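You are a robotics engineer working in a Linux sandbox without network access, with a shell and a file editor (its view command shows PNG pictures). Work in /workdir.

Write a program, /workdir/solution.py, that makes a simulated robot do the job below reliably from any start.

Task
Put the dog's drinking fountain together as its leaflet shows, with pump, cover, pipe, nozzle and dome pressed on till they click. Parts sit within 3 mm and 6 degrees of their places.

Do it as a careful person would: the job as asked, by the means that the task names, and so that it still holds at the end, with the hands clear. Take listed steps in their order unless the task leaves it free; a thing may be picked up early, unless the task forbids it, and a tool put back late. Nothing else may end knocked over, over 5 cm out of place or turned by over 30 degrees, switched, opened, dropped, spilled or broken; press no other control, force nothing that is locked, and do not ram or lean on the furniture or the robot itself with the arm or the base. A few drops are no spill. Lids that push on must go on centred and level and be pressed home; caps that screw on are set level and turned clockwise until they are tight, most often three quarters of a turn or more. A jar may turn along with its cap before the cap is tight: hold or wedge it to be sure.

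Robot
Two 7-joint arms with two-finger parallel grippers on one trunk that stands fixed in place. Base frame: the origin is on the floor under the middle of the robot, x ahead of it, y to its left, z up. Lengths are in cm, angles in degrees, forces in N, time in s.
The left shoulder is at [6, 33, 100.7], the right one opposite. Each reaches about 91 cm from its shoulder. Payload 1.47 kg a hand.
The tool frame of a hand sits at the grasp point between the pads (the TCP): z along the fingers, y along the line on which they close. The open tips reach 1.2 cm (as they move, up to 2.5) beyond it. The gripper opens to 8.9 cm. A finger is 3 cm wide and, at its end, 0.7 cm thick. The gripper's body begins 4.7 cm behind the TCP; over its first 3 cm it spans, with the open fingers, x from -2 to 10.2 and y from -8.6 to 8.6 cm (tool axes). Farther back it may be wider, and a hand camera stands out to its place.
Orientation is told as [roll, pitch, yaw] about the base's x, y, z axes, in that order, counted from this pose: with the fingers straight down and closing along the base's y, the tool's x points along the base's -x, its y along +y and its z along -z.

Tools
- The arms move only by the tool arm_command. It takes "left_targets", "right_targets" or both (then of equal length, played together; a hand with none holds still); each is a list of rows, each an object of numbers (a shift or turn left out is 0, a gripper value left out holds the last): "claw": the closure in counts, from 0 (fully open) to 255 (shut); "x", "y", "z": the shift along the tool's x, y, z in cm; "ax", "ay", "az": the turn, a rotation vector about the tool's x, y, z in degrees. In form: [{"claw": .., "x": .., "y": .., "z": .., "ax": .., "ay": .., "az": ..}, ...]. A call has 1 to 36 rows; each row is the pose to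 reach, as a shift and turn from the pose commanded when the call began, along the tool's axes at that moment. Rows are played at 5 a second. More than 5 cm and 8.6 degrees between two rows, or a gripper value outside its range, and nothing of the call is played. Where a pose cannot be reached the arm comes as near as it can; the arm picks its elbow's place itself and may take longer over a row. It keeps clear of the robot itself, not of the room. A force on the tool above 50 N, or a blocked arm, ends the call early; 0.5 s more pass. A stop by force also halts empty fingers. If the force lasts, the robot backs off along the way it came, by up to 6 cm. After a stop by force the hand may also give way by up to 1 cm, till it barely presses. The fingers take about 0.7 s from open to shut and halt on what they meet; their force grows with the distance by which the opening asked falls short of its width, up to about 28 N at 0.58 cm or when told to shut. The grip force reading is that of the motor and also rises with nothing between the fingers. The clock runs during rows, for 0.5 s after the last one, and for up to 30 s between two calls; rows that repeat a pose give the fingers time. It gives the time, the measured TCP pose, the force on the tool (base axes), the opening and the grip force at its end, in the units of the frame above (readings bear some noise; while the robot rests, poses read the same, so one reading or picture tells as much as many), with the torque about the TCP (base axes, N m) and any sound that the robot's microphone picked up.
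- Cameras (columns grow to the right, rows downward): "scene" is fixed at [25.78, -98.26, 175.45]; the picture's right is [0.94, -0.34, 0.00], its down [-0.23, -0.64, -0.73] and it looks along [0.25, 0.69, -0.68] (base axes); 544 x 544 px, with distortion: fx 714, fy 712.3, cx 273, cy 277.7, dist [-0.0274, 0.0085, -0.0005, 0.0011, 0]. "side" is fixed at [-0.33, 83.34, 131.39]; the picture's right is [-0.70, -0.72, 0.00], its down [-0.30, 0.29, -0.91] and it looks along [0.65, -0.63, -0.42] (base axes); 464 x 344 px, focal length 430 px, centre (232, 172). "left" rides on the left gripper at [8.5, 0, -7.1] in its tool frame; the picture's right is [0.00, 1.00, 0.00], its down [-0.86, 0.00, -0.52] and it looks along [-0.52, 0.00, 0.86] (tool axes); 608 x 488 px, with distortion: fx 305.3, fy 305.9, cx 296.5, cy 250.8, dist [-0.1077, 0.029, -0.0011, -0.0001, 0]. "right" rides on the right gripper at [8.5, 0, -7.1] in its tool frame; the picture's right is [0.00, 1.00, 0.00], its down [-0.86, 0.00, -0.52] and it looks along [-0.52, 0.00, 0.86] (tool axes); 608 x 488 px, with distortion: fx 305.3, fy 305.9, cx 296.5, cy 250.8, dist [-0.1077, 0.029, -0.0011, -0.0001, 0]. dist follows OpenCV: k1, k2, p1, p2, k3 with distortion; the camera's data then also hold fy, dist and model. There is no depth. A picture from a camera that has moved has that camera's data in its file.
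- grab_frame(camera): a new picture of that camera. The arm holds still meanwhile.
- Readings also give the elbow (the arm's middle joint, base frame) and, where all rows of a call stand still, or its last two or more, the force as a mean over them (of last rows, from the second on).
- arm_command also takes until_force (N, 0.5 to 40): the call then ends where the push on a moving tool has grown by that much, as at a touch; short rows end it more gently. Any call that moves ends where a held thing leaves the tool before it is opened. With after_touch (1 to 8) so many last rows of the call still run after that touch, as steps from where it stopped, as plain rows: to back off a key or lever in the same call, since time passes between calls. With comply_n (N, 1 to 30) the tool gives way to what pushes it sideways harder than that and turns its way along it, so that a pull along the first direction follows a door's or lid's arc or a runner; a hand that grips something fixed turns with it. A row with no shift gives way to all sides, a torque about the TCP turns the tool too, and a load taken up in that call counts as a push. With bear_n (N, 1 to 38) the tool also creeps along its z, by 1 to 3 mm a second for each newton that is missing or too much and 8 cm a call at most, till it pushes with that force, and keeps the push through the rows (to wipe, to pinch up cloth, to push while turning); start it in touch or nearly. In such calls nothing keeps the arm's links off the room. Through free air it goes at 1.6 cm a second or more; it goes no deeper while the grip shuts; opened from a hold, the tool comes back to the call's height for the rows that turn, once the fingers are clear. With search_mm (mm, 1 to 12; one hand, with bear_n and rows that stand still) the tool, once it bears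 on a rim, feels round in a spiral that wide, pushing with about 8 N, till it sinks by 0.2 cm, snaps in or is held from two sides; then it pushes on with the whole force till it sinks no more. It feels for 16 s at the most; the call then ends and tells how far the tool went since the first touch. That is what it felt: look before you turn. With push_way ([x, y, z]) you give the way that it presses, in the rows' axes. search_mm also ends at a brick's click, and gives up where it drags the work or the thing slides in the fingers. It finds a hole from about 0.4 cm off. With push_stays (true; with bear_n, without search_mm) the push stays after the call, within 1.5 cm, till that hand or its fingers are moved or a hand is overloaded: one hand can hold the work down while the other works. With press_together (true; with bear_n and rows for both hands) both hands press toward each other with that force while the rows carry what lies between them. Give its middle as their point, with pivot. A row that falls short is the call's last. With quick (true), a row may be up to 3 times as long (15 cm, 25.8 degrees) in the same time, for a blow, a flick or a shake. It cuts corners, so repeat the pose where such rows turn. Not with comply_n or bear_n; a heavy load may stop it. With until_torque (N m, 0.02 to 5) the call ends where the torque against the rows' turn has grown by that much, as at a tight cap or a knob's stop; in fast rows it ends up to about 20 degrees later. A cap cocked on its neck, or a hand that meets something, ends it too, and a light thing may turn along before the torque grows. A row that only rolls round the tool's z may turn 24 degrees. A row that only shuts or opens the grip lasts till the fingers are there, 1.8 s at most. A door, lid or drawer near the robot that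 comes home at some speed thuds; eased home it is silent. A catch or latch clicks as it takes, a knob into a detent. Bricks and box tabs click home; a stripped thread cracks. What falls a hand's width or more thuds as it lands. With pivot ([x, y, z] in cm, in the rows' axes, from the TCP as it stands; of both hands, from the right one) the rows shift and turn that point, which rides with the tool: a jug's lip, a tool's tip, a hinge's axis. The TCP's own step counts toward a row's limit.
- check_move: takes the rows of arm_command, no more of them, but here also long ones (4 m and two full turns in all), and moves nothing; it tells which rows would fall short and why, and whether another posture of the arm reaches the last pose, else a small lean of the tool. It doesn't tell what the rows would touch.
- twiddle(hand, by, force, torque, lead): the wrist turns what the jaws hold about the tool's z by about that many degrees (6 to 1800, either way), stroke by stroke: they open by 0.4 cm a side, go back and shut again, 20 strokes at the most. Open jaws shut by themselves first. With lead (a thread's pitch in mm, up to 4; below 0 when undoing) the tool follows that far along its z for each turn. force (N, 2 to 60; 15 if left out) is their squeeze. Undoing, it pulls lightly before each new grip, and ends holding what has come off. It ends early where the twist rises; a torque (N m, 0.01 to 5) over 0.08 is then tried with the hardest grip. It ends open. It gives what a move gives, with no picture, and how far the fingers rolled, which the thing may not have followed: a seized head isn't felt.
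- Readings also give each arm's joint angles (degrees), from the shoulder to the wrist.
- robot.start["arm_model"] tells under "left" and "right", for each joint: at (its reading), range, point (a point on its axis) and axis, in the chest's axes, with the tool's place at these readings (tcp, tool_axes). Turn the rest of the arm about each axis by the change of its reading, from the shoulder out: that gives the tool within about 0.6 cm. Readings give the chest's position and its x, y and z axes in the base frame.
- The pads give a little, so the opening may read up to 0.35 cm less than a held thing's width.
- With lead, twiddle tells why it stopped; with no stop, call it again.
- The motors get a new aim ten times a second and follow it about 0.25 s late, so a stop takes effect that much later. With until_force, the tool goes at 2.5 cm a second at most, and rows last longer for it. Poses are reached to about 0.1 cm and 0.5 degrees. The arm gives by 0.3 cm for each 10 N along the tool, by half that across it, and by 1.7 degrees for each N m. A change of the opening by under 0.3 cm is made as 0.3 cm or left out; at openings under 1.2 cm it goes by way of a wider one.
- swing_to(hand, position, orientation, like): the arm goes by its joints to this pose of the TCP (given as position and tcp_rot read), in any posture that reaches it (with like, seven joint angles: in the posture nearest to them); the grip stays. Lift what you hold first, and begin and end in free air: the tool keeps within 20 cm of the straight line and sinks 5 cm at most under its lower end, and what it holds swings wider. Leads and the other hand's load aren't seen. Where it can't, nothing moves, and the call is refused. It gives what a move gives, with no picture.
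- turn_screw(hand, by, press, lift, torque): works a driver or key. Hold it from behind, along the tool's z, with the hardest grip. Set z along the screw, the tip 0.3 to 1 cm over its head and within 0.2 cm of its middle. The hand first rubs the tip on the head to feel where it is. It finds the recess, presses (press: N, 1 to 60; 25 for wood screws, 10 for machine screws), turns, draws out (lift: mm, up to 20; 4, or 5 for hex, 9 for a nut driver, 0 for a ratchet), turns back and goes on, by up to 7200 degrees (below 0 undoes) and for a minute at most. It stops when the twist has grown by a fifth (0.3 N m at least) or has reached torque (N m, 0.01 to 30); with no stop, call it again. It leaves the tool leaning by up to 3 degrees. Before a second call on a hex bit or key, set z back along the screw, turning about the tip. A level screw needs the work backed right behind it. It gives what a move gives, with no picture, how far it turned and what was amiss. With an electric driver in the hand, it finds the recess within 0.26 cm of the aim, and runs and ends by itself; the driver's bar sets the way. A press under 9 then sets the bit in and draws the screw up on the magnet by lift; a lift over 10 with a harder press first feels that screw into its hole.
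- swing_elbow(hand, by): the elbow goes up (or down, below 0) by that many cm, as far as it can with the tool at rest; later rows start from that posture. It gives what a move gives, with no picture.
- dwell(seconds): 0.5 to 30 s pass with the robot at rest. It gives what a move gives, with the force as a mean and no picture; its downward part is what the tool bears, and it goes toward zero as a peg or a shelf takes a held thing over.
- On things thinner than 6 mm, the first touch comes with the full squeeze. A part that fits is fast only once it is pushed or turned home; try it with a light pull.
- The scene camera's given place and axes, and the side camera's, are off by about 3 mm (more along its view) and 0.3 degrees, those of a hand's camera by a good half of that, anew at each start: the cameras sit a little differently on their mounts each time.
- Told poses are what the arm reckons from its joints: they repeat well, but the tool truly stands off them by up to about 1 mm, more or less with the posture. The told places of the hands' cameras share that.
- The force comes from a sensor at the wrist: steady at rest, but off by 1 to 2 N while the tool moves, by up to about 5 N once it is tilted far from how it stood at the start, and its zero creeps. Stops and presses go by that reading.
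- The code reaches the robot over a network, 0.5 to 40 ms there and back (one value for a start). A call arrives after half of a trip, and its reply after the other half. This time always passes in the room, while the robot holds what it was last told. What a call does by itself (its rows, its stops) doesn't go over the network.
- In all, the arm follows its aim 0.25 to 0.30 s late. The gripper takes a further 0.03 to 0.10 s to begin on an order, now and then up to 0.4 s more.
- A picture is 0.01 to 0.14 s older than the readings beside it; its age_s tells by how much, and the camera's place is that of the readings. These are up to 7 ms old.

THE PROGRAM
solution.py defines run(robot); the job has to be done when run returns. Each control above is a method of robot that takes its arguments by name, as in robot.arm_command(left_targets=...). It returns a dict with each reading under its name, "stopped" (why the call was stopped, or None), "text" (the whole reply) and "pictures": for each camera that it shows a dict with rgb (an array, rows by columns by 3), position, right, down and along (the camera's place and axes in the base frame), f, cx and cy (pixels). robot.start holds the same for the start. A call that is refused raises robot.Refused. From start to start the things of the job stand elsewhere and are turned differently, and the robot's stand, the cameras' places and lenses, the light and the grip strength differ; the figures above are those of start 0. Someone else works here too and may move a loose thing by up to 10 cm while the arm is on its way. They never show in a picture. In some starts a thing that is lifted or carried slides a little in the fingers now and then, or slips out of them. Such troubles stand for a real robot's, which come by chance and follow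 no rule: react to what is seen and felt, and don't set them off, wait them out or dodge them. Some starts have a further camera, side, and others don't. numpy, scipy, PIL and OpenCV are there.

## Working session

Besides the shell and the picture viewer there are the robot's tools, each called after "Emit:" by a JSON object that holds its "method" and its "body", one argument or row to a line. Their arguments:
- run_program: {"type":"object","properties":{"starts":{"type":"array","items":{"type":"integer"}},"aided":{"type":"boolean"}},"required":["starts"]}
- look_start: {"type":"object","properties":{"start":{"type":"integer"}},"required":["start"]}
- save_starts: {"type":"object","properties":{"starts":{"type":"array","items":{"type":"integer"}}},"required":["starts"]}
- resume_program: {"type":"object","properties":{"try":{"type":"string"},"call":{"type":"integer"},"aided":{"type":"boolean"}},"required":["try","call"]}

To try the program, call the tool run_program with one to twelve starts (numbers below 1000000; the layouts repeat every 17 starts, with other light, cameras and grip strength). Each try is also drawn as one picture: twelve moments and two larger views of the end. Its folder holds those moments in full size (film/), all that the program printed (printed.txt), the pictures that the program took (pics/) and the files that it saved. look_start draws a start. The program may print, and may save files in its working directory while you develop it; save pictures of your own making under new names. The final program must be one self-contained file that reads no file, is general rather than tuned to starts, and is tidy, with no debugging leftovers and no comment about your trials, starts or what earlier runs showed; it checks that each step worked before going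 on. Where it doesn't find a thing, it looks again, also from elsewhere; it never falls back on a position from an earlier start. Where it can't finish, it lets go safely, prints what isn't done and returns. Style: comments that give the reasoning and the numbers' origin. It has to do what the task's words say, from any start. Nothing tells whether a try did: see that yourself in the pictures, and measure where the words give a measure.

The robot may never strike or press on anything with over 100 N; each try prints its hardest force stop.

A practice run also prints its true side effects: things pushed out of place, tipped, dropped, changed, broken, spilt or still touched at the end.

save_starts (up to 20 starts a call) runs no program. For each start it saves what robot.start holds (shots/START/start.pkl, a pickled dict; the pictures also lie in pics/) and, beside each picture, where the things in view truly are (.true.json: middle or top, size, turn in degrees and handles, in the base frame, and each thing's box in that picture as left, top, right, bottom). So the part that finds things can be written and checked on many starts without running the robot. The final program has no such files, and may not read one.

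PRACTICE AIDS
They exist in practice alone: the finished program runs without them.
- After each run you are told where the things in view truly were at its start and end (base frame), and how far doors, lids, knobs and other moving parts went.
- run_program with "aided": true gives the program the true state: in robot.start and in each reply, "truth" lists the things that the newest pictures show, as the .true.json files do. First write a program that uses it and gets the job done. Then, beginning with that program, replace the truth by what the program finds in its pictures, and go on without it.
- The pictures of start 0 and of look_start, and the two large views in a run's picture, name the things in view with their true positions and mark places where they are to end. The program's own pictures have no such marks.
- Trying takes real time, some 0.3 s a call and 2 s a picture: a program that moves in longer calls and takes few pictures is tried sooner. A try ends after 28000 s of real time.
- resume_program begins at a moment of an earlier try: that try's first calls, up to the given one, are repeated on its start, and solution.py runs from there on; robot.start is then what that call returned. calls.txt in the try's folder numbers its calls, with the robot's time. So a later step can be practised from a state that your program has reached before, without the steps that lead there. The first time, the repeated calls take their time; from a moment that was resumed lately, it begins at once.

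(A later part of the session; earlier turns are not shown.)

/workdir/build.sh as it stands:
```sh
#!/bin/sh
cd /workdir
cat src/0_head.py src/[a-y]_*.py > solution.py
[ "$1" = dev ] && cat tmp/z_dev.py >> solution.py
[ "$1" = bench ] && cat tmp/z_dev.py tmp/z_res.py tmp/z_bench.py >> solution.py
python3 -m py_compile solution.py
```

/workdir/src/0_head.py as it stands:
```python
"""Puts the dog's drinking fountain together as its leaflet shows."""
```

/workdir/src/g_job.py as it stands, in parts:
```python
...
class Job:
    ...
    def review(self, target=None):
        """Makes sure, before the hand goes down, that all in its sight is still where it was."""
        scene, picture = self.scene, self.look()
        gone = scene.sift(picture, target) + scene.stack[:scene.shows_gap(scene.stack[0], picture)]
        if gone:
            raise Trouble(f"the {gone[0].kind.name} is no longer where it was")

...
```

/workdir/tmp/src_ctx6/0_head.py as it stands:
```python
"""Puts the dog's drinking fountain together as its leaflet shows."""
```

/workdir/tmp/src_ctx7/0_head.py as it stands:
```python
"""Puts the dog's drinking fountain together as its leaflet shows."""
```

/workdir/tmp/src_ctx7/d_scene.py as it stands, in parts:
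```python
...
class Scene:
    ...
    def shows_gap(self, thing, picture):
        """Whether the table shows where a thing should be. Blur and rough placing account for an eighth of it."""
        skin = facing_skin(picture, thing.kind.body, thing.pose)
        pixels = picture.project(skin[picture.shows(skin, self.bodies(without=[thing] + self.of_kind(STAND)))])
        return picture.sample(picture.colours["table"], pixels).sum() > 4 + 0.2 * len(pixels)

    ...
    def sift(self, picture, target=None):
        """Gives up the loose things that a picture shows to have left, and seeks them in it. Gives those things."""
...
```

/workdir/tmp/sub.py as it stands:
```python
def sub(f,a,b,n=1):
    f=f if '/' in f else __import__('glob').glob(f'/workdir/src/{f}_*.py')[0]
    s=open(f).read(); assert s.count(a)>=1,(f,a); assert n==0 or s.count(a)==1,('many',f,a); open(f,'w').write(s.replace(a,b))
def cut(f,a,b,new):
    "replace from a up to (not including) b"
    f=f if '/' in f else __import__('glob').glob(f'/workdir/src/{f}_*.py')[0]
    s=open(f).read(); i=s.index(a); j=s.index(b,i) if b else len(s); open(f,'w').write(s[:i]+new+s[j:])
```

```bash
cd /workdir && cat > tmp/ed.py <<'EOF'
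from sub import *
sub('g','''        gone = scene.sift(picture, target) + scene.stack[:scene.shows_gap(scene.stack[0], picture)]
''','''        gone = scene.sift(picture, target) + [basin for basin in scene.stack[:1] if scene.shows_gap(basin, picture)]
''')
EOF
(cd tmp; python3 ed.py) && cat src/d_scene.py
```

```text
# ---------------------------------------------------------------------------------------------
# What is known of the table and the things on it.
# ---------------------------------------------------------------------------------------------

CELL = 0.25
GRID = np.moveaxis(np.mgrid[25:120:CELL, -90:90:CELL], 0, -1)   # the map: all that the arms reach
# A true match scores 0.5 to 0.9 from nearby and a chance match up to 0.4. So a new thing has to do well,
# while one that is expected only has to do fairly.
SURE, FAIR = 0.45, 0.3


def cells(points):
    index = np.round((points[..., :2] - GRID[0, 0]) / CELL).astype(int)
    return tuple(np.moveaxis(np.clip(index, 0, np.array(GRID.shape[:2]) - 1), -1, 0))


def cover(points):
    """The map cells within the outline of some points."""
    corners = cv2.convexHull(np.stack(cells(points)[::-1], 1).astype(np.int32))
    return cv2.fillConvexPoly(np.zeros(GRID.shape[:2], np.uint8), corners, 1) > 0


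def room_in(mask):
    """For each map cell of a mask, the distance to the mask's border."""
    return cv2.distanceTransform(mask.astype(np.uint8), cv2.DIST_L2, cv2.DIST_MASK_PRECISE) * CELL


def wide_part(mask, radius):
    """What a disc of that radius can sweep within a mask."""
    return room_in(room_in(mask) < radius) < radius


def widened(heights, margin):
    return cv2.dilate(heights, cv2.getStructuringElement(cv2.MORPH_ELLIPSE, (2 * round(margin / CELL) + 1,) * 2))


def resting(kind, lean):
    """The pose of a kind that rests at height 0 with its middle over the origin and its axis leaning to +x."""
    pose = turn(Y * lean) @ shift(*-kind.body.middle)
    return raised(pose, -carry(pose, kind.body.corners)[:, 2].min())


def lean_of(thing):
    return angle_between(thing.axis, Z)


def is_lying(thing):
    return 25 < lean_of(thing) < 155


def facing_skin(picture, body, pose):
    """Some points on the side of a body that is turned to the camera."""
    eye, skin, normals = carry(inverse(pose), picture.eye), body.skin[:300], body.normals[:300]
    return carry(pose, skin[(unit(eye - skin) * normals).sum(1) > 0.35])


def rate(thing, pictures, others=()):
    """How well the pictures bear a thing out (0 to about 0.8), and the most of it that one could show."""
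    scores, shares = [], []
    for picture in pictures:
        sight = Sight(picture, thing.kind.body, thing.pose, others)
        skin = facing_skin(picture, thing.kind.body, thing.pose)
        pixels = picture.project(skin[picture.shows(skin, others)])
        seen = picture.sample(picture.open_view, pixels).sum()
        painted = picture.sample(picture.colours[thing.kind.colour], pixels).sum() / seen if seen > 3 else 1.0
        # Bores and shade hide up to 40 % of a part's paint.
        scores.append(sight.match(thing.pose, np.zeros((1, 3)), 0.6)[0] * min(1, painted / 0.6) / thing.kind.clarity)
        shares.append(sight.share)
    return np.average(scores, weights=np.square(shares) + 1e-6), max(shares)


def hold_in(picture, load):
    """The part in the fingers as a picture shows it, with its pose in the tool frame."""
    body, tool = load.kind.body, picture.tool
    if load.kind is FOAM:
        tool = tool @ np.diag([1, min(1, (picture.opening + 0.1) / width_of(FOAM)), 1, 1])     # squeezed oval
    pose = tool @ load.pose
    # Where it shows as expected, its distance is known better from how it was taken than from its size,
    # and so is the lean of a small part: 1 degree moves its edges by less than a pixel.
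    kept, free = (Thing(load.kind, refine([(body, pose)], [picture], [0.1, 0.1, 0, lean, lean, lean],
                                          axes=picture.axes.T) @ pose) for lean in (1.0 * (body.reach > 4), 2.0))
    kept.score = rate(kept, [picture])[0]
    trials = [kept]
    if kept.score < FAIR or length(kept.middle - carry(pose, body.middle)) > 0.15 or gap(free.pose, pose)[1] > 4:
        # It has slid between the pads, or swung about them.
        tip = tool @ shift(0, 0, 1.7)
        for angle in range(-24, 25, 8):
            slid = tip @ turn(Y * angle) @ inverse(tip) @ pose
            slid = align([(body, slid)], [picture], lattice(1.0, 0.08, tool[:3, 0], tool[:3, 2])) @ slid
            slid = refine([(body, slid)], [picture], [0.2, 0.05, 0.2, 1, 5, 1], axes=tool[:3, :3]) @ slid
            trials.append(Thing(load.kind, slid, rate(Thing(load.kind, slid), [picture])[0] - 0.05))
    best = max(trials, key=lambda thing: thing.score)
    return Thing(load.kind, inverse(tool) @ best.pose, best.score)


def guesses(kind, lean, picture, area, floors, patience):
    """Tries a kind in every turn at every place where the picture shows its colour."""
    body = kind.body
    period = kind.repeat if lean % 180 == 0 else 180 if kind.reversible else 360
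    # The turns are so close that no point of it is more than 0.35 cm from where it is in one of them.
    count = max(1, int(np.ceil(np.radians(period) * body.reach / 0.7)))
    poses = [turn(Z * period * k / count) @ resting(kind, lean) for k in range(count)]
    pixel = (picture.eye[2] - floors.min()) / picture.focal[0]
    painted = picture.colours[kind.colour] * picture.spare
    solid = np.maximum(painted, 0.8 * (picture.open_view - picture.colours["table"]) * picture.spare)

    stride = 2 if body.radius > 5 else 1
    places = GRID[::stride, ::stride][area[::stride, ::stride]]
    places = np.c_[places, floors[cells(places)]]
    nearby = cv2.blur(painted, (int(2 * body.radius / pixel) + 1,) * 2)
    places = places[picture.sample(nearby, picture.project(places + carry(poses[0], body.middle))) > 0.15]

    # First by outline, which is cheap: filled inside and clear around. Within a tile a thing looks the same.
    tiles = np.unique(np.floor((places - floors.min() * Z) / (6 * stride)), axis=0, return_inverse=True)[1].ravel()
    trials = []
    for tile in np.unique(tiles):
        centre = places[tiles == tile].mean(0)
        shifts = places[tiles == tile] - centre
        moves = picture.project(centre + carry(poses[0], body.middle) + shifts)
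        moves = (moves - moves.mean(0))[:, None]
        for pose in poses:
            pose = shift(*centre) @ pose
            inside = picture.project(facing_skin(picture, body, pose))
            rim = cv2.convexHull(picture.project(carry(pose, body.corners[::3])).astype(np.float32))[:, 0]
            rim = rim + unit(rim - rim.mean(0)) * 0.7 / pixel
            filled = picture.sample(solid, inside[:30] + moves).mean(1)
            fit = np.where(filled > 0.65, filled - 0.3 * picture.sample(solid, rim[::2] + moves).mean(1), 0)
            if fit.max() > 0:
                trials.append((fit.max(), pose, shifts[fit > fit.max() - 0.15]))

    # Then by edges. An outline says less of a small thing, so more of its trials go on.
    for _, pose, shifts in sorted(trials, key=lambda trial: -trial[0])[:int(patience * (4 + 500 / body.reach ** 2))]:
        sight = Sight(picture, body, pose)
        scores = sight.match(pose, shifts, max(0.6, round(0.3 * stride / pixel) / 2)) * min(1, 1.5 * sight.share)
        yield Thing(kind, shift(*shifts[scores.argmax()]) @ pose, scores.max())


class Scene:
    def __init__(self, level):
        self.level = level                              # the table's height
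        self.loose = []                                 # things that lie about
        self.stack = []                                 # the basin and what has been fitted, in order
        self.leads = {}                                 # for a missing kind, the places worth a closer look
        self.doubted = []                               # what was thought to be there, and did not bear that out
        self.bare = np.zeros(GRID.shape[:2], bool)      # where the table's top has been seen, or a part on it

    def of_kind(self, kind):
        return [thing for thing in self.loose if thing.kind is kind]

    def bodies(self, without=()):
        return [(thing.kind.body, thing.pose) for thing in self.stack + self.loose if thing not in without]

    def map_table(self, pictures):
        points = np.dstack([GRID, np.full(self.bare.shape, self.level)])
        for picture in pictures:
            plain = picture.colours["table"] * (length(picture.edge_field(1.0)) < 0.45)
            self.bare |= wide_part(picture.sample(plain, picture.project(points)) > 0.9, 1.5)

    def top(self):
        """The table's extent. Floor and paper can have its colour, but an edge parts them from it."""
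        pieces, _ = ndimage.label(wide_part(self.bare, 1.5))
        return cover(GRID[pieces == pieces[cells(self.stack[0].middle)] if self.stack else pieces > 0])

    def foreign(self, radius=2.0):
        """Where something wide stands that is no known part (the leaflet, a plant), or nothing was seen.

        A patch that the table's top surrounds is shade or a part, unless it is wider than those are.
        """
        unknown = wide_part(np.maximum.accumulate(self.top(), 0) & ~self.bare, radius)
        pieces, _ = ndimage.label(unknown)
        return unknown & np.isin(pieces, pieces[-1]) | wide_part(unknown, 6)

    def heights(self, things, with_foreign=False):
        """The height of what stands on each map cell, widened by a cell; 0 where nothing does."""
        heights = np.zeros(self.bare.shape, np.float32)
        if with_foreign and self.stack:
            # The leaflet leans back by 26 degrees and is 28 cm high; 15 degrees are counted on.
            foreign = self.foreign()
            heights[:] = foreign * (self.level + np.minimum(4 + np.cumsum(foreign, 0) * CELL * 3.7, 28))
        for thing in things:
            points = carry(thing.pose, np.r_[thing.kind.body.skin, thing.kind.body.corners])
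            np.maximum.at(heights, cells(points), points[:, 2])
        return widened(heights, CELL)

    def floors(self, without=None):
        """The height of what a part could rest on."""
        return np.maximum(self.heights([t for t in self.stack + self.of_kind(STAND) if t is not without]), self.level)

    def account(self, pictures):
        """Marks what the known things explain, so that nothing else is seen into it."""
        for picture in pictures:
            claimed = np.zeros(picture.spare.shape, np.uint8)
            for thing in self.stack + self.loose:
                mask = picture.silhouette(thing.kind.body, thing.pose)
                if not (thing.kind is STAND or thing in self.stack and thing.kind.body.radius > 5):
                    claimed |= mask
                elif mask.any():
                    # Other things may rest on these, so only their edges are theirs.
                    points = Sight(picture, thing.kind.body, thing.pose).points
                    for pixel in picture.project(carry(thing.pose, points[length(points[:, :2]) > 1])):
                        cv2.circle(claimed, pixel.round().astype(int), 2, 1, -1)
            picture.spare = 1 - cv2.dilate(claimed, np.ones((3, 3))).astype(np.float32)

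    def settle(self, thing, pictures, height=0.4):
        """Fits a roughly placed thing to the pictures and gives its score; None if they can't show it."""
        others = self.bodies(without=[thing] + self.of_kind(STAND))
        lean = 8 if (is_lying(thing) or thing.perched) and height else 0
        freedom = [1, 1, height, lean, lean, 20 if is_lying(thing) or thing.kind.repeat else 0]
        thing.pose = refine([(thing.kind.body, thing.pose)], pictures, freedom, others, (4, 2.5, 2)) @ thing.pose
        thing.score, share = rate(thing, pictures, others)
        return thing.score if share > 0.5 else None

    def rested(self, thing):
        """A thing's pose when it is let down on what lies under it: a picture tells its height and lean poorly."""
        pose = thing.pose
        if thing.perched:
            return pose
        for lean in thing.kind.leans:
            if abs(lean - lean_of(thing)) < 6.5:
                level = turn(np.cross(Z, heading(bearing(thing.axis))) * (lean - lean_of(thing)))
                pose = shift(*thing.middle) @ level @ shift(*-thing.middle) @ thing.pose
        points = carry(pose, thing.kind.body.corners)
        foot = points[:, 2].min()
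        under = self.floors(without=thing)[cells(points[points[:, 2] < foot + 0.3])]
        under = under[np.abs(under - foot) < 1.5]
        return raised(pose, np.median(under) - foot if len(under) else 0)

    def shows_gap(self, thing, picture):
        """Whether the table shows where a thing should be. Blur and rough placing account for an eighth of it."""
        skin = facing_skin(picture, thing.kind.body, thing.pose)
        pixels = picture.project(skin[picture.shows(skin, self.bodies(without=[thing] + self.of_kind(STAND)))])
        return picture.sample(picture.colours["table"], pixels).sum() > 4 + 0.2 * len(pixels)

    def confirm(self, thing, picture):
        """Fits a known thing to a new picture. False if that shows that the thing isn't there."""
        kind, first, trials = thing.kind, thing.pose, []
        poses = [first]
        if is_lying(thing):
            # From afar the two ends of a small thing look alike, and so do its ways of leaning.
            spot = shift(*thing.middle[:2], carry(first, kind.body.corners)[:, 2].min())
            poses += [spot @ turn(Z * (bearing(thing.axis) + half)) @ resting(kind, lean)
                      for half in (0, 180)[:2 - kind.reversible] for lean in (65, *kind.leans)]
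        for thing.pose in poses:
            pose = self.rested(thing)
            others = self.bodies(without=[thing] + self.of_kind(STAND))
            thing.pose = align([(kind.body, pose)], [picture], lattice(1.0, 0.12, X, Y), others) @ pose
            if is_lying(thing) or thing.perched:
                self.settle(thing, [picture], height=0.2)
            thing.pose = self.rested(thing)
            trials.append((self.settle(thing, [picture], height=0), thing.pose))
        score, pose = max(trials, key=lambda trial: trial[0] or 0)
        thing.score, thing.pose = score or 0, pose if score and score > FAIR else first
        return score > FAIR if score is not None else not self.shows_gap(thing, picture)

    def sift(self, picture, target=None):
        """Gives up the loose things that a picture shows to have left, and seeks them in it. Gives those things."""
        gone = [thing for thing in self.loose
                if (thing is target or self.shows_gap(thing, picture)) and not self.confirm(thing, picture)]
        for thing in gone:
            self.doubt(thing)
        for thing in gone:
            self.search(thing.kind, [picture])
        return gone

    def locate_stack(self, pictures):
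        """Fits the fountain to the pictures as one body. False if they don't show it."""
        basin = self.stack[0]
        for span, step, blur in ((1.0, 0.12, 1.5), (12, 0.3, 3.0)):
            motion = align([(BASIN.body, basin.pose)], pictures, lattice(span, step, X, Y), self.bodies([basin]), blur)
            motion = refine([(BASIN.body, motion @ basin.pose)], pictures, [0.5, 0.5, 0, 0, 0, 0],
                            [(thing.kind.body, motion @ thing.pose) for thing in self.stack[1:]]) @ motion
            basin.score, share = rate(Thing(BASIN, motion @ basin.pose), pictures,
                                      [(thing.kind.body, motion @ thing.pose) for thing in self.stack[1:]])
            if basin.score > FAIR:
                break
        else:
            return False
        # The next part goes on the last ones, so they have the last word. The holder may have turned.
        guides = [thing for thing in self.stack if thing.kind is PIPE or thing in self.stack[-2:]]
        guides = guides[len(guides) > 1 and guides[0] is basin:]
        motion = refine([(thing.kind.body, motion @ thing.pose) for thing in guides], pictures,
                        [0.1, 0.1, 0, 0, 0, 5 * any(thing.kind is HOLDER for thing in guides)],
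                        [(thing.kind.body, motion @ thing.pose) for thing in self.stack if thing not in guides]) @ motion
        for thing in self.stack:
            thing.pose = motion @ thing.pose
        return True

    def clashes(self, thing):
        """Whether a thing would take up the room of a known one."""
        for other in self.stack + self.loose:
            if other.kind is BASIN:
                if apart(thing.middle, other.middle) < 2.5:
                    return True
            elif STAND not in (thing.kind, other.kind) and length(thing.middle - other.middle) < 2:
                return True
        return False

    def lose(self, thing):
        (self.loose if thing in self.loose else self.stack).remove(thing)
        self.leads[thing.kind] = [thing.middle]

    def doubt(self, thing):
        self.lose(thing)
        self.doubted.append(thing)

    def bar_for(self, thing):
        """The score that a find needs: more where the like of it has let the hand down before."""
        return SURE + 0.15 * any(old.kind is thing.kind and apart(old.middle, thing.middle) < 2 for old in self.doubted)

    def search(self, kind, pictures, thorough=True):
        """Looks for one more thing of a kind: in the posture in which it usually rests, and if thorough in all."""
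        leans = [*kind.leans, 0] if kind is NOZZLE else [0, *kind.leans]
        leans += [180] * (not kind.reversible and kind not in (BASIN, STAND))
        # Nothing comes to rest on a peg or a rim.
        floors = widened(-widened(-self.floors(), 1.0), 1.0 + kind.body.reach / 4)
        area = (room_in(self.top()) > 0.5) & (room_in(~self.foreign(kind.body.radius + 2)) > 1)
        area &= apart(np.abs(GRID), SHOULDER) < 88
        self.account(pictures)
        found, doubtful = [], []
        for lean in leans if thorough else leans[:1]:
            trials = [(guess, picture) for picture in pictures
                      for guess in guesses(kind, lean, picture, area, floors, 6 if thorough else 1)
                      if not self.clashes(guess)]
            trials.sort(key=lambda trial: -trial[0].score)
            for stand in self.of_kind(STAND) if kind is PIPE and lean == 0 else ():
                trials.insert(0, (Thing(PIPE, raised(stand.pose, STAND_TOP)),
                                  min(pictures, key=lambda picture: apart(picture.eye, stand.middle))))
            for guess, picture in trials[:8]:
                if self.settle(guess, [picture]):
                    doubtful.append((guess.score * (1.5 if lean == leans[0] else 1), guess.middle))
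                    if (self.settle(guess, pictures) or 0) > self.bar_for(guess):
                        found.append(guess)
            if any(thing.score > SURE + 0.1 for thing in found):
                break
        for picture in pictures:
            picture.spare = np.ones_like(picture.spare)
        if not found:
            leads = self.leads.setdefault(kind, [])
            for score, place in sorted(doubtful, key=lambda entry: -entry[0]):
                if score > FAIR and len(leads) < 4 and all(apart(place, lead) > 8 for lead in leads):
                    leads.append(place)
            return None
        best = max(found, key=lambda thing: thing.score)
        best.pose = self.rested(best)
        self.settle(best, pictures, height=0)
        (self.stack if kind is BASIN else self.loose).append(best)
        self.bare |= room_in(~cover(carry(best.pose, kind.body.corners))) < 1
        return best
```

```bash
cd /workdir && ./build.sh dev
```

```text
(no output)
```

Emit:
{"method": "run_program", "body": {
  "starts": [26,5],
  "aided": true
}}

```text
start 26: the program ran to its end; ended at 736 s after 519 calls; force stops 0; side effects: none; picture: runs/021_start26/film.png
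truly, at the start (base frame, cm): fountain basin middle [69.1, -2.2, 77.1], turned -88.0 degrees; impeller middle [56.1, 42.0, 75.3], turned -116.0 degrees; foam sleeve middle [54.1, -35.9, 75.7], turned -49.0 degrees; slotted tower middle [67.3, 36.5, 78.0], turned -15.0 degrees; filter holder middle [76.1, 18.1, 75.5], turned -63.0 degrees; charcoal filter middle [70.5, -24.8, 74.9], turned -81.0 degrees; charcoal filter middle [69.0, -48.5, 74.9], turned 21.0 degrees; steel drinking plate middle [86.6, -37.8, 75.2], turned 139.0 degrees; pump middle [55.1, -20.6, 75.6], turned -9.0 degrees; pump cover middle [57.9, -27.0, 75.6], turned -163.0 degrees; riser pipe middle [54.7, 24.9, 79.1], turned -90.0 degrees; nozzle middle [74.6, 34.2, 75.3], turned 154.0 degrees; splash dome middle [49.9, 7.5, 75.0], turned -158.0 degrees; peg stand middle [54.7, 24.9, 75.9], turned -90.0 degrees
truly, at the end (base frame, cm): fountain basin middle [69.1, -2.2, 77.1], turned -88.0 degrees; impeller middle [69.2, -2.3, 77.5], turned -152.0 degrees; foam sleeve middle [69.1, -2.2, 77.3], turned -31.0 degrees; slotted tower middle [69.1, -2.2, 78.6], turned -44.0 degrees; filter holder middle [69.1, -2.1, 83.3], turned -61.0 degrees; charcoal filter middle [71.5, -0.6, 83.7], turned -60.0 degrees; charcoal filter middle [66.5, -3.4, 83.7], turned 118.0 degrees; steel drinking plate middle [69.1, -2.1, 85.2], turned 166.0 degrees; pump middle [69.1, -2.2, 76.2], turned 6.0 degrees; pump cover middle [69.1, -2.2, 78.8], turned -134.0 degrees; riser pipe middle [69.1, -2.2, 83.5], turned -106.0 degrees; nozzle middle [69.1, -2.2, 88.2], turned 90.0 degrees; splash dome middle [69.1, -2.2, 89.9], turned -173.0 degrees
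The check: filter[-0.2  0.2 -0. ]/0 filter[-0.1  0.2 -0. ]/0 nozzle[-0.1 -0.   0.1]/4 clicks 4
The check: filter[-0.1  0.2 -0. ]/0 filter[-0.1  0.2 -0. ]/0 nozzle[ 0. -0.  0.]/0 dome[ 0.  -0.   0.1]/0 clicks 5
The fountain is put together.
{'arm_command': 2733.0, 'grab_frame': 74.7, 'swing_to': 10.3, 'check_move': 34.2} real 2942 cpu 96 mounts [array([-0.04,  0.11, -0.03]), array([-0.28,  0.06, -0.1 ])] level 74.03025373976557

start 5: the program ran to its end; ended at 753 s after 510 calls; force stops 0; side effects: none; picture: runs/021_start5/film.png
truly, at the start (base frame, cm): fountain basin middle [68.5, 9.2, 77.1], turned -5.0 degrees; impeller middle [53.2, 25.7, 76.1], turned -9.0 degrees; foam sleeve middle [51.8, -30.8, 75.7], turned 167.0 degrees; slotted tower middle [67.5, 26.7, 78.0], turned 171.0 degrees; filter holder middle [71.0, 42.3, 75.5], turned -166.0 degrees; charcoal filter middle [45.4, 10.1, 74.9], turned 60.0 degrees; charcoal filter middle [62.3, -23.0, 74.9], turned 52.0 degrees; steel drinking plate middle [80.7, -20.2, 75.2], turned 108.0 degrees; pump middle [72.3, -35.2, 75.6], turned -68.0 degrees; pump cover middle [57.5, -10.6, 75.6], turned -165.0 degrees; riser pipe middle [53.8, 32.1, 79.1], turned -75.0 degrees; nozzle middle [63.2, 28.4, 75.3], turned 89.0 degrees; splash dome middle [84.0, 31.5, 75.0], turned -93.0 degrees
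truly, at the end (base frame, cm): fountain basin middle [68.5, 9.2, 77.1], turned -5.0 degrees; impeller middle [68.5, 9.3, 77.5], turned 30.0 degrees; foam sleeve middle [68.5, 9.3, 77.3], turned -171.0 degrees; slotted tower middle [68.5, 9.3, 78.6], turned 155.0 degrees; filter holder middle [68.6, 9.3, 83.3], turned 165.0 degrees; charcoal filter middle [69.2, 11.9, 83.7], turned -15.0 degrees; charcoal filter middle [67.8, 6.6, 83.7], turned 165.0 degrees; steel drinking plate middle [68.6, 9.3, 85.2], turned 141.0 degrees; pump middle [68.5, 9.2, 76.2], turned -39.0 degrees; pump cover middle [68.5, 9.2, 78.8], turned -172.0 degrees; riser pipe middle [68.5, 9.2, 83.5], turned -93.0 degrees; nozzle middle [68.5, 9.2, 88.2], turned -146.0 degrees; splash dome middle [68.5, 9.2, 89.9], turned -113.0 degrees; peg stand middle [53.8, 32.1, 75.9], turned -75.0 degrees
The charcoal filter: as it is held now, the hand has no room.
The check: filter[ 0.2  0.1 -0. ]/0 nozzle[-0. -0.  0.]/0 clicks 4
The check: filter[ 0.2  0.1 -0. ]/0 filter[-0.2 -0.  -0. ]/0 nozzle[-0. -0.  0.]/0 dome[ 0.  -0.   0.1]/0 clicks 5
The fountain is put together.
{'arm_command': 2568.2, 'grab_frame': 84.4, 'check_move': 57.9} real 2811 cpu 107 mounts [array([ 0.1 , -0.05,  0.19]), array([ 0.25, -0.06, -0.08])] level 74.09025373976556
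```

View /workdir/runs/021_start26/film.png

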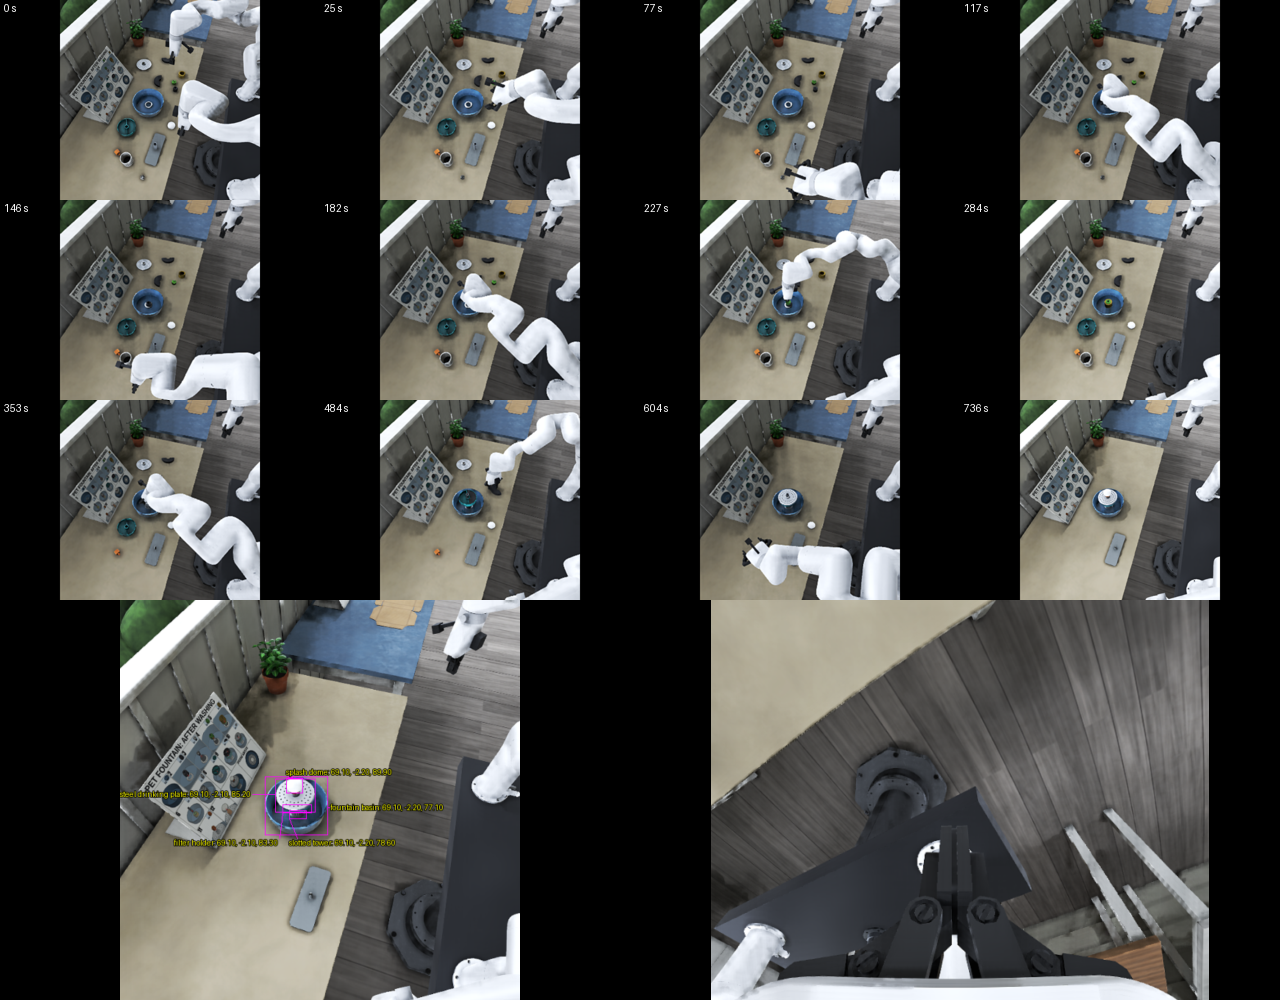

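```bash
cd /workdir && grep -E "^(ROUTE|The|  UNW|  ROCK|  INSERT|  FEEL|  !!)" runs/021_start5/log.txt | cut -c1-170 | head -90
```

```text
  FEEL 0.09 clicks=0 t88
ROUTE pump right [ 72.56 -35.19  78.11] tilt19 az-0 -> seat
  INSERT True h0.14
  !! t148 left heard=snap stopped=None [68.46  9.25 80.38] tilt0 az-15 w1.44
  FEEL 0.01 clicks=1 t151
ROUTE impeller left [53.21 25.54 78.73] tilt0 az-54 -> seat
  INSERT True h0.15
  FEEL 0.03 clicks=1 t192
ROUTE pump cover left [ 57.61 -10.58  76.93] tilt0 az-45 -> seat
  INSERT True h0.39
  !! t233 left heard=snap stopped=None [68.46  9.17 82.89] tilt0 az-15 w0.0
  FEEL 0.03 clicks=2 t236
ROUTE foam sleeve right [ 51.61 -30.87  76.85] tilt10 az-0 -> seat
  FEEL -0.09 clicks=2 t292
ROUTE riser pipe left [53.89 32.09 82.99] tilt0 az0 -> seat
  INSERT True h0.11
  !! t328 left heard=snap stopped=None [68.49  9.16 90.34] tilt0 az-15 w0.72
  FEEL 0.01 clicks=3 t331
ROUTE slotted tower left [67.54 26.68 82.54] tilt0 az-0 -> seat
  INSERT True h0.40
  FEEL -0.02 clicks=3 t372
ROUTE filter holder left [70.95 42.21 77.96] tilt0 az14 -> seat
  INSERT True h-0.05
  FEEL -0.04 clicks=3 t412
ROUTE charcoal filter right [ 64.54 -20.45  77.06] tilt8 az-127 -> seat
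The charcoal filter: as it is held now, the hand has no room.
ROUTE charcoal filter right [ 51.29 -34.85  77.12] tilt13 az-0 -> seat
  INSERT True h0.90
  FEEL 0.04 clicks=3 t509
ROUTE charcoal filter left [44.08  7.39 76.94] tilt0 az59 -> seat
  INSERT True h1.29
  FEEL -0.01 clicks=3 t552
ROUTE steel plate right [ 80.86 -20.19  78.42] tilt19 az15 -> seat
  INSERT True h0.04
  FEEL -0.01 clicks=3 t611
ROUTE nozzle left [63.11 28.22 77.21] tilt35 az46 -> [51.39 -0.8  75.39] cpu4
ROUTE nozzle left [49.72  0.16 76.74] tilt57 az-30 -> seat cpu5
  !! t685 left heard=pop, snap stopped=None [68.98 10.74 88.67] tilt35 az70 w2.56
  ROCKED z88.68 clicks 3
  INSERT True h0.14
  !! t701 left heard=snap stopped=None [68.33  9.09 92.27] tilt0 az-15 w0.0
  FEEL 0.02 clicks=4 t704
The check: filter[ 0.2  0.1 -0. ]/0 nozzle[-0. -0.  0.]/0 clicks 4
ROUTE dome left [84.19 31.55 76.84] tilt19 az-0 -> seat
  INSERT True h0.09
  !! t744 left heard=snap stopped=None [69.11  8.99 93.54] tilt8 az-15 w0.0
  FEEL 0.06 clicks=5 t747
The check: filter[ 0.2  0.1 -0. ]/0 filter[-0.2 -0.  -0. ]/0 nozzle[-0. -0.  0.]/0 dome[ 0.  -0.   0.1]/0 clicks 5
The fountain is put together.
```

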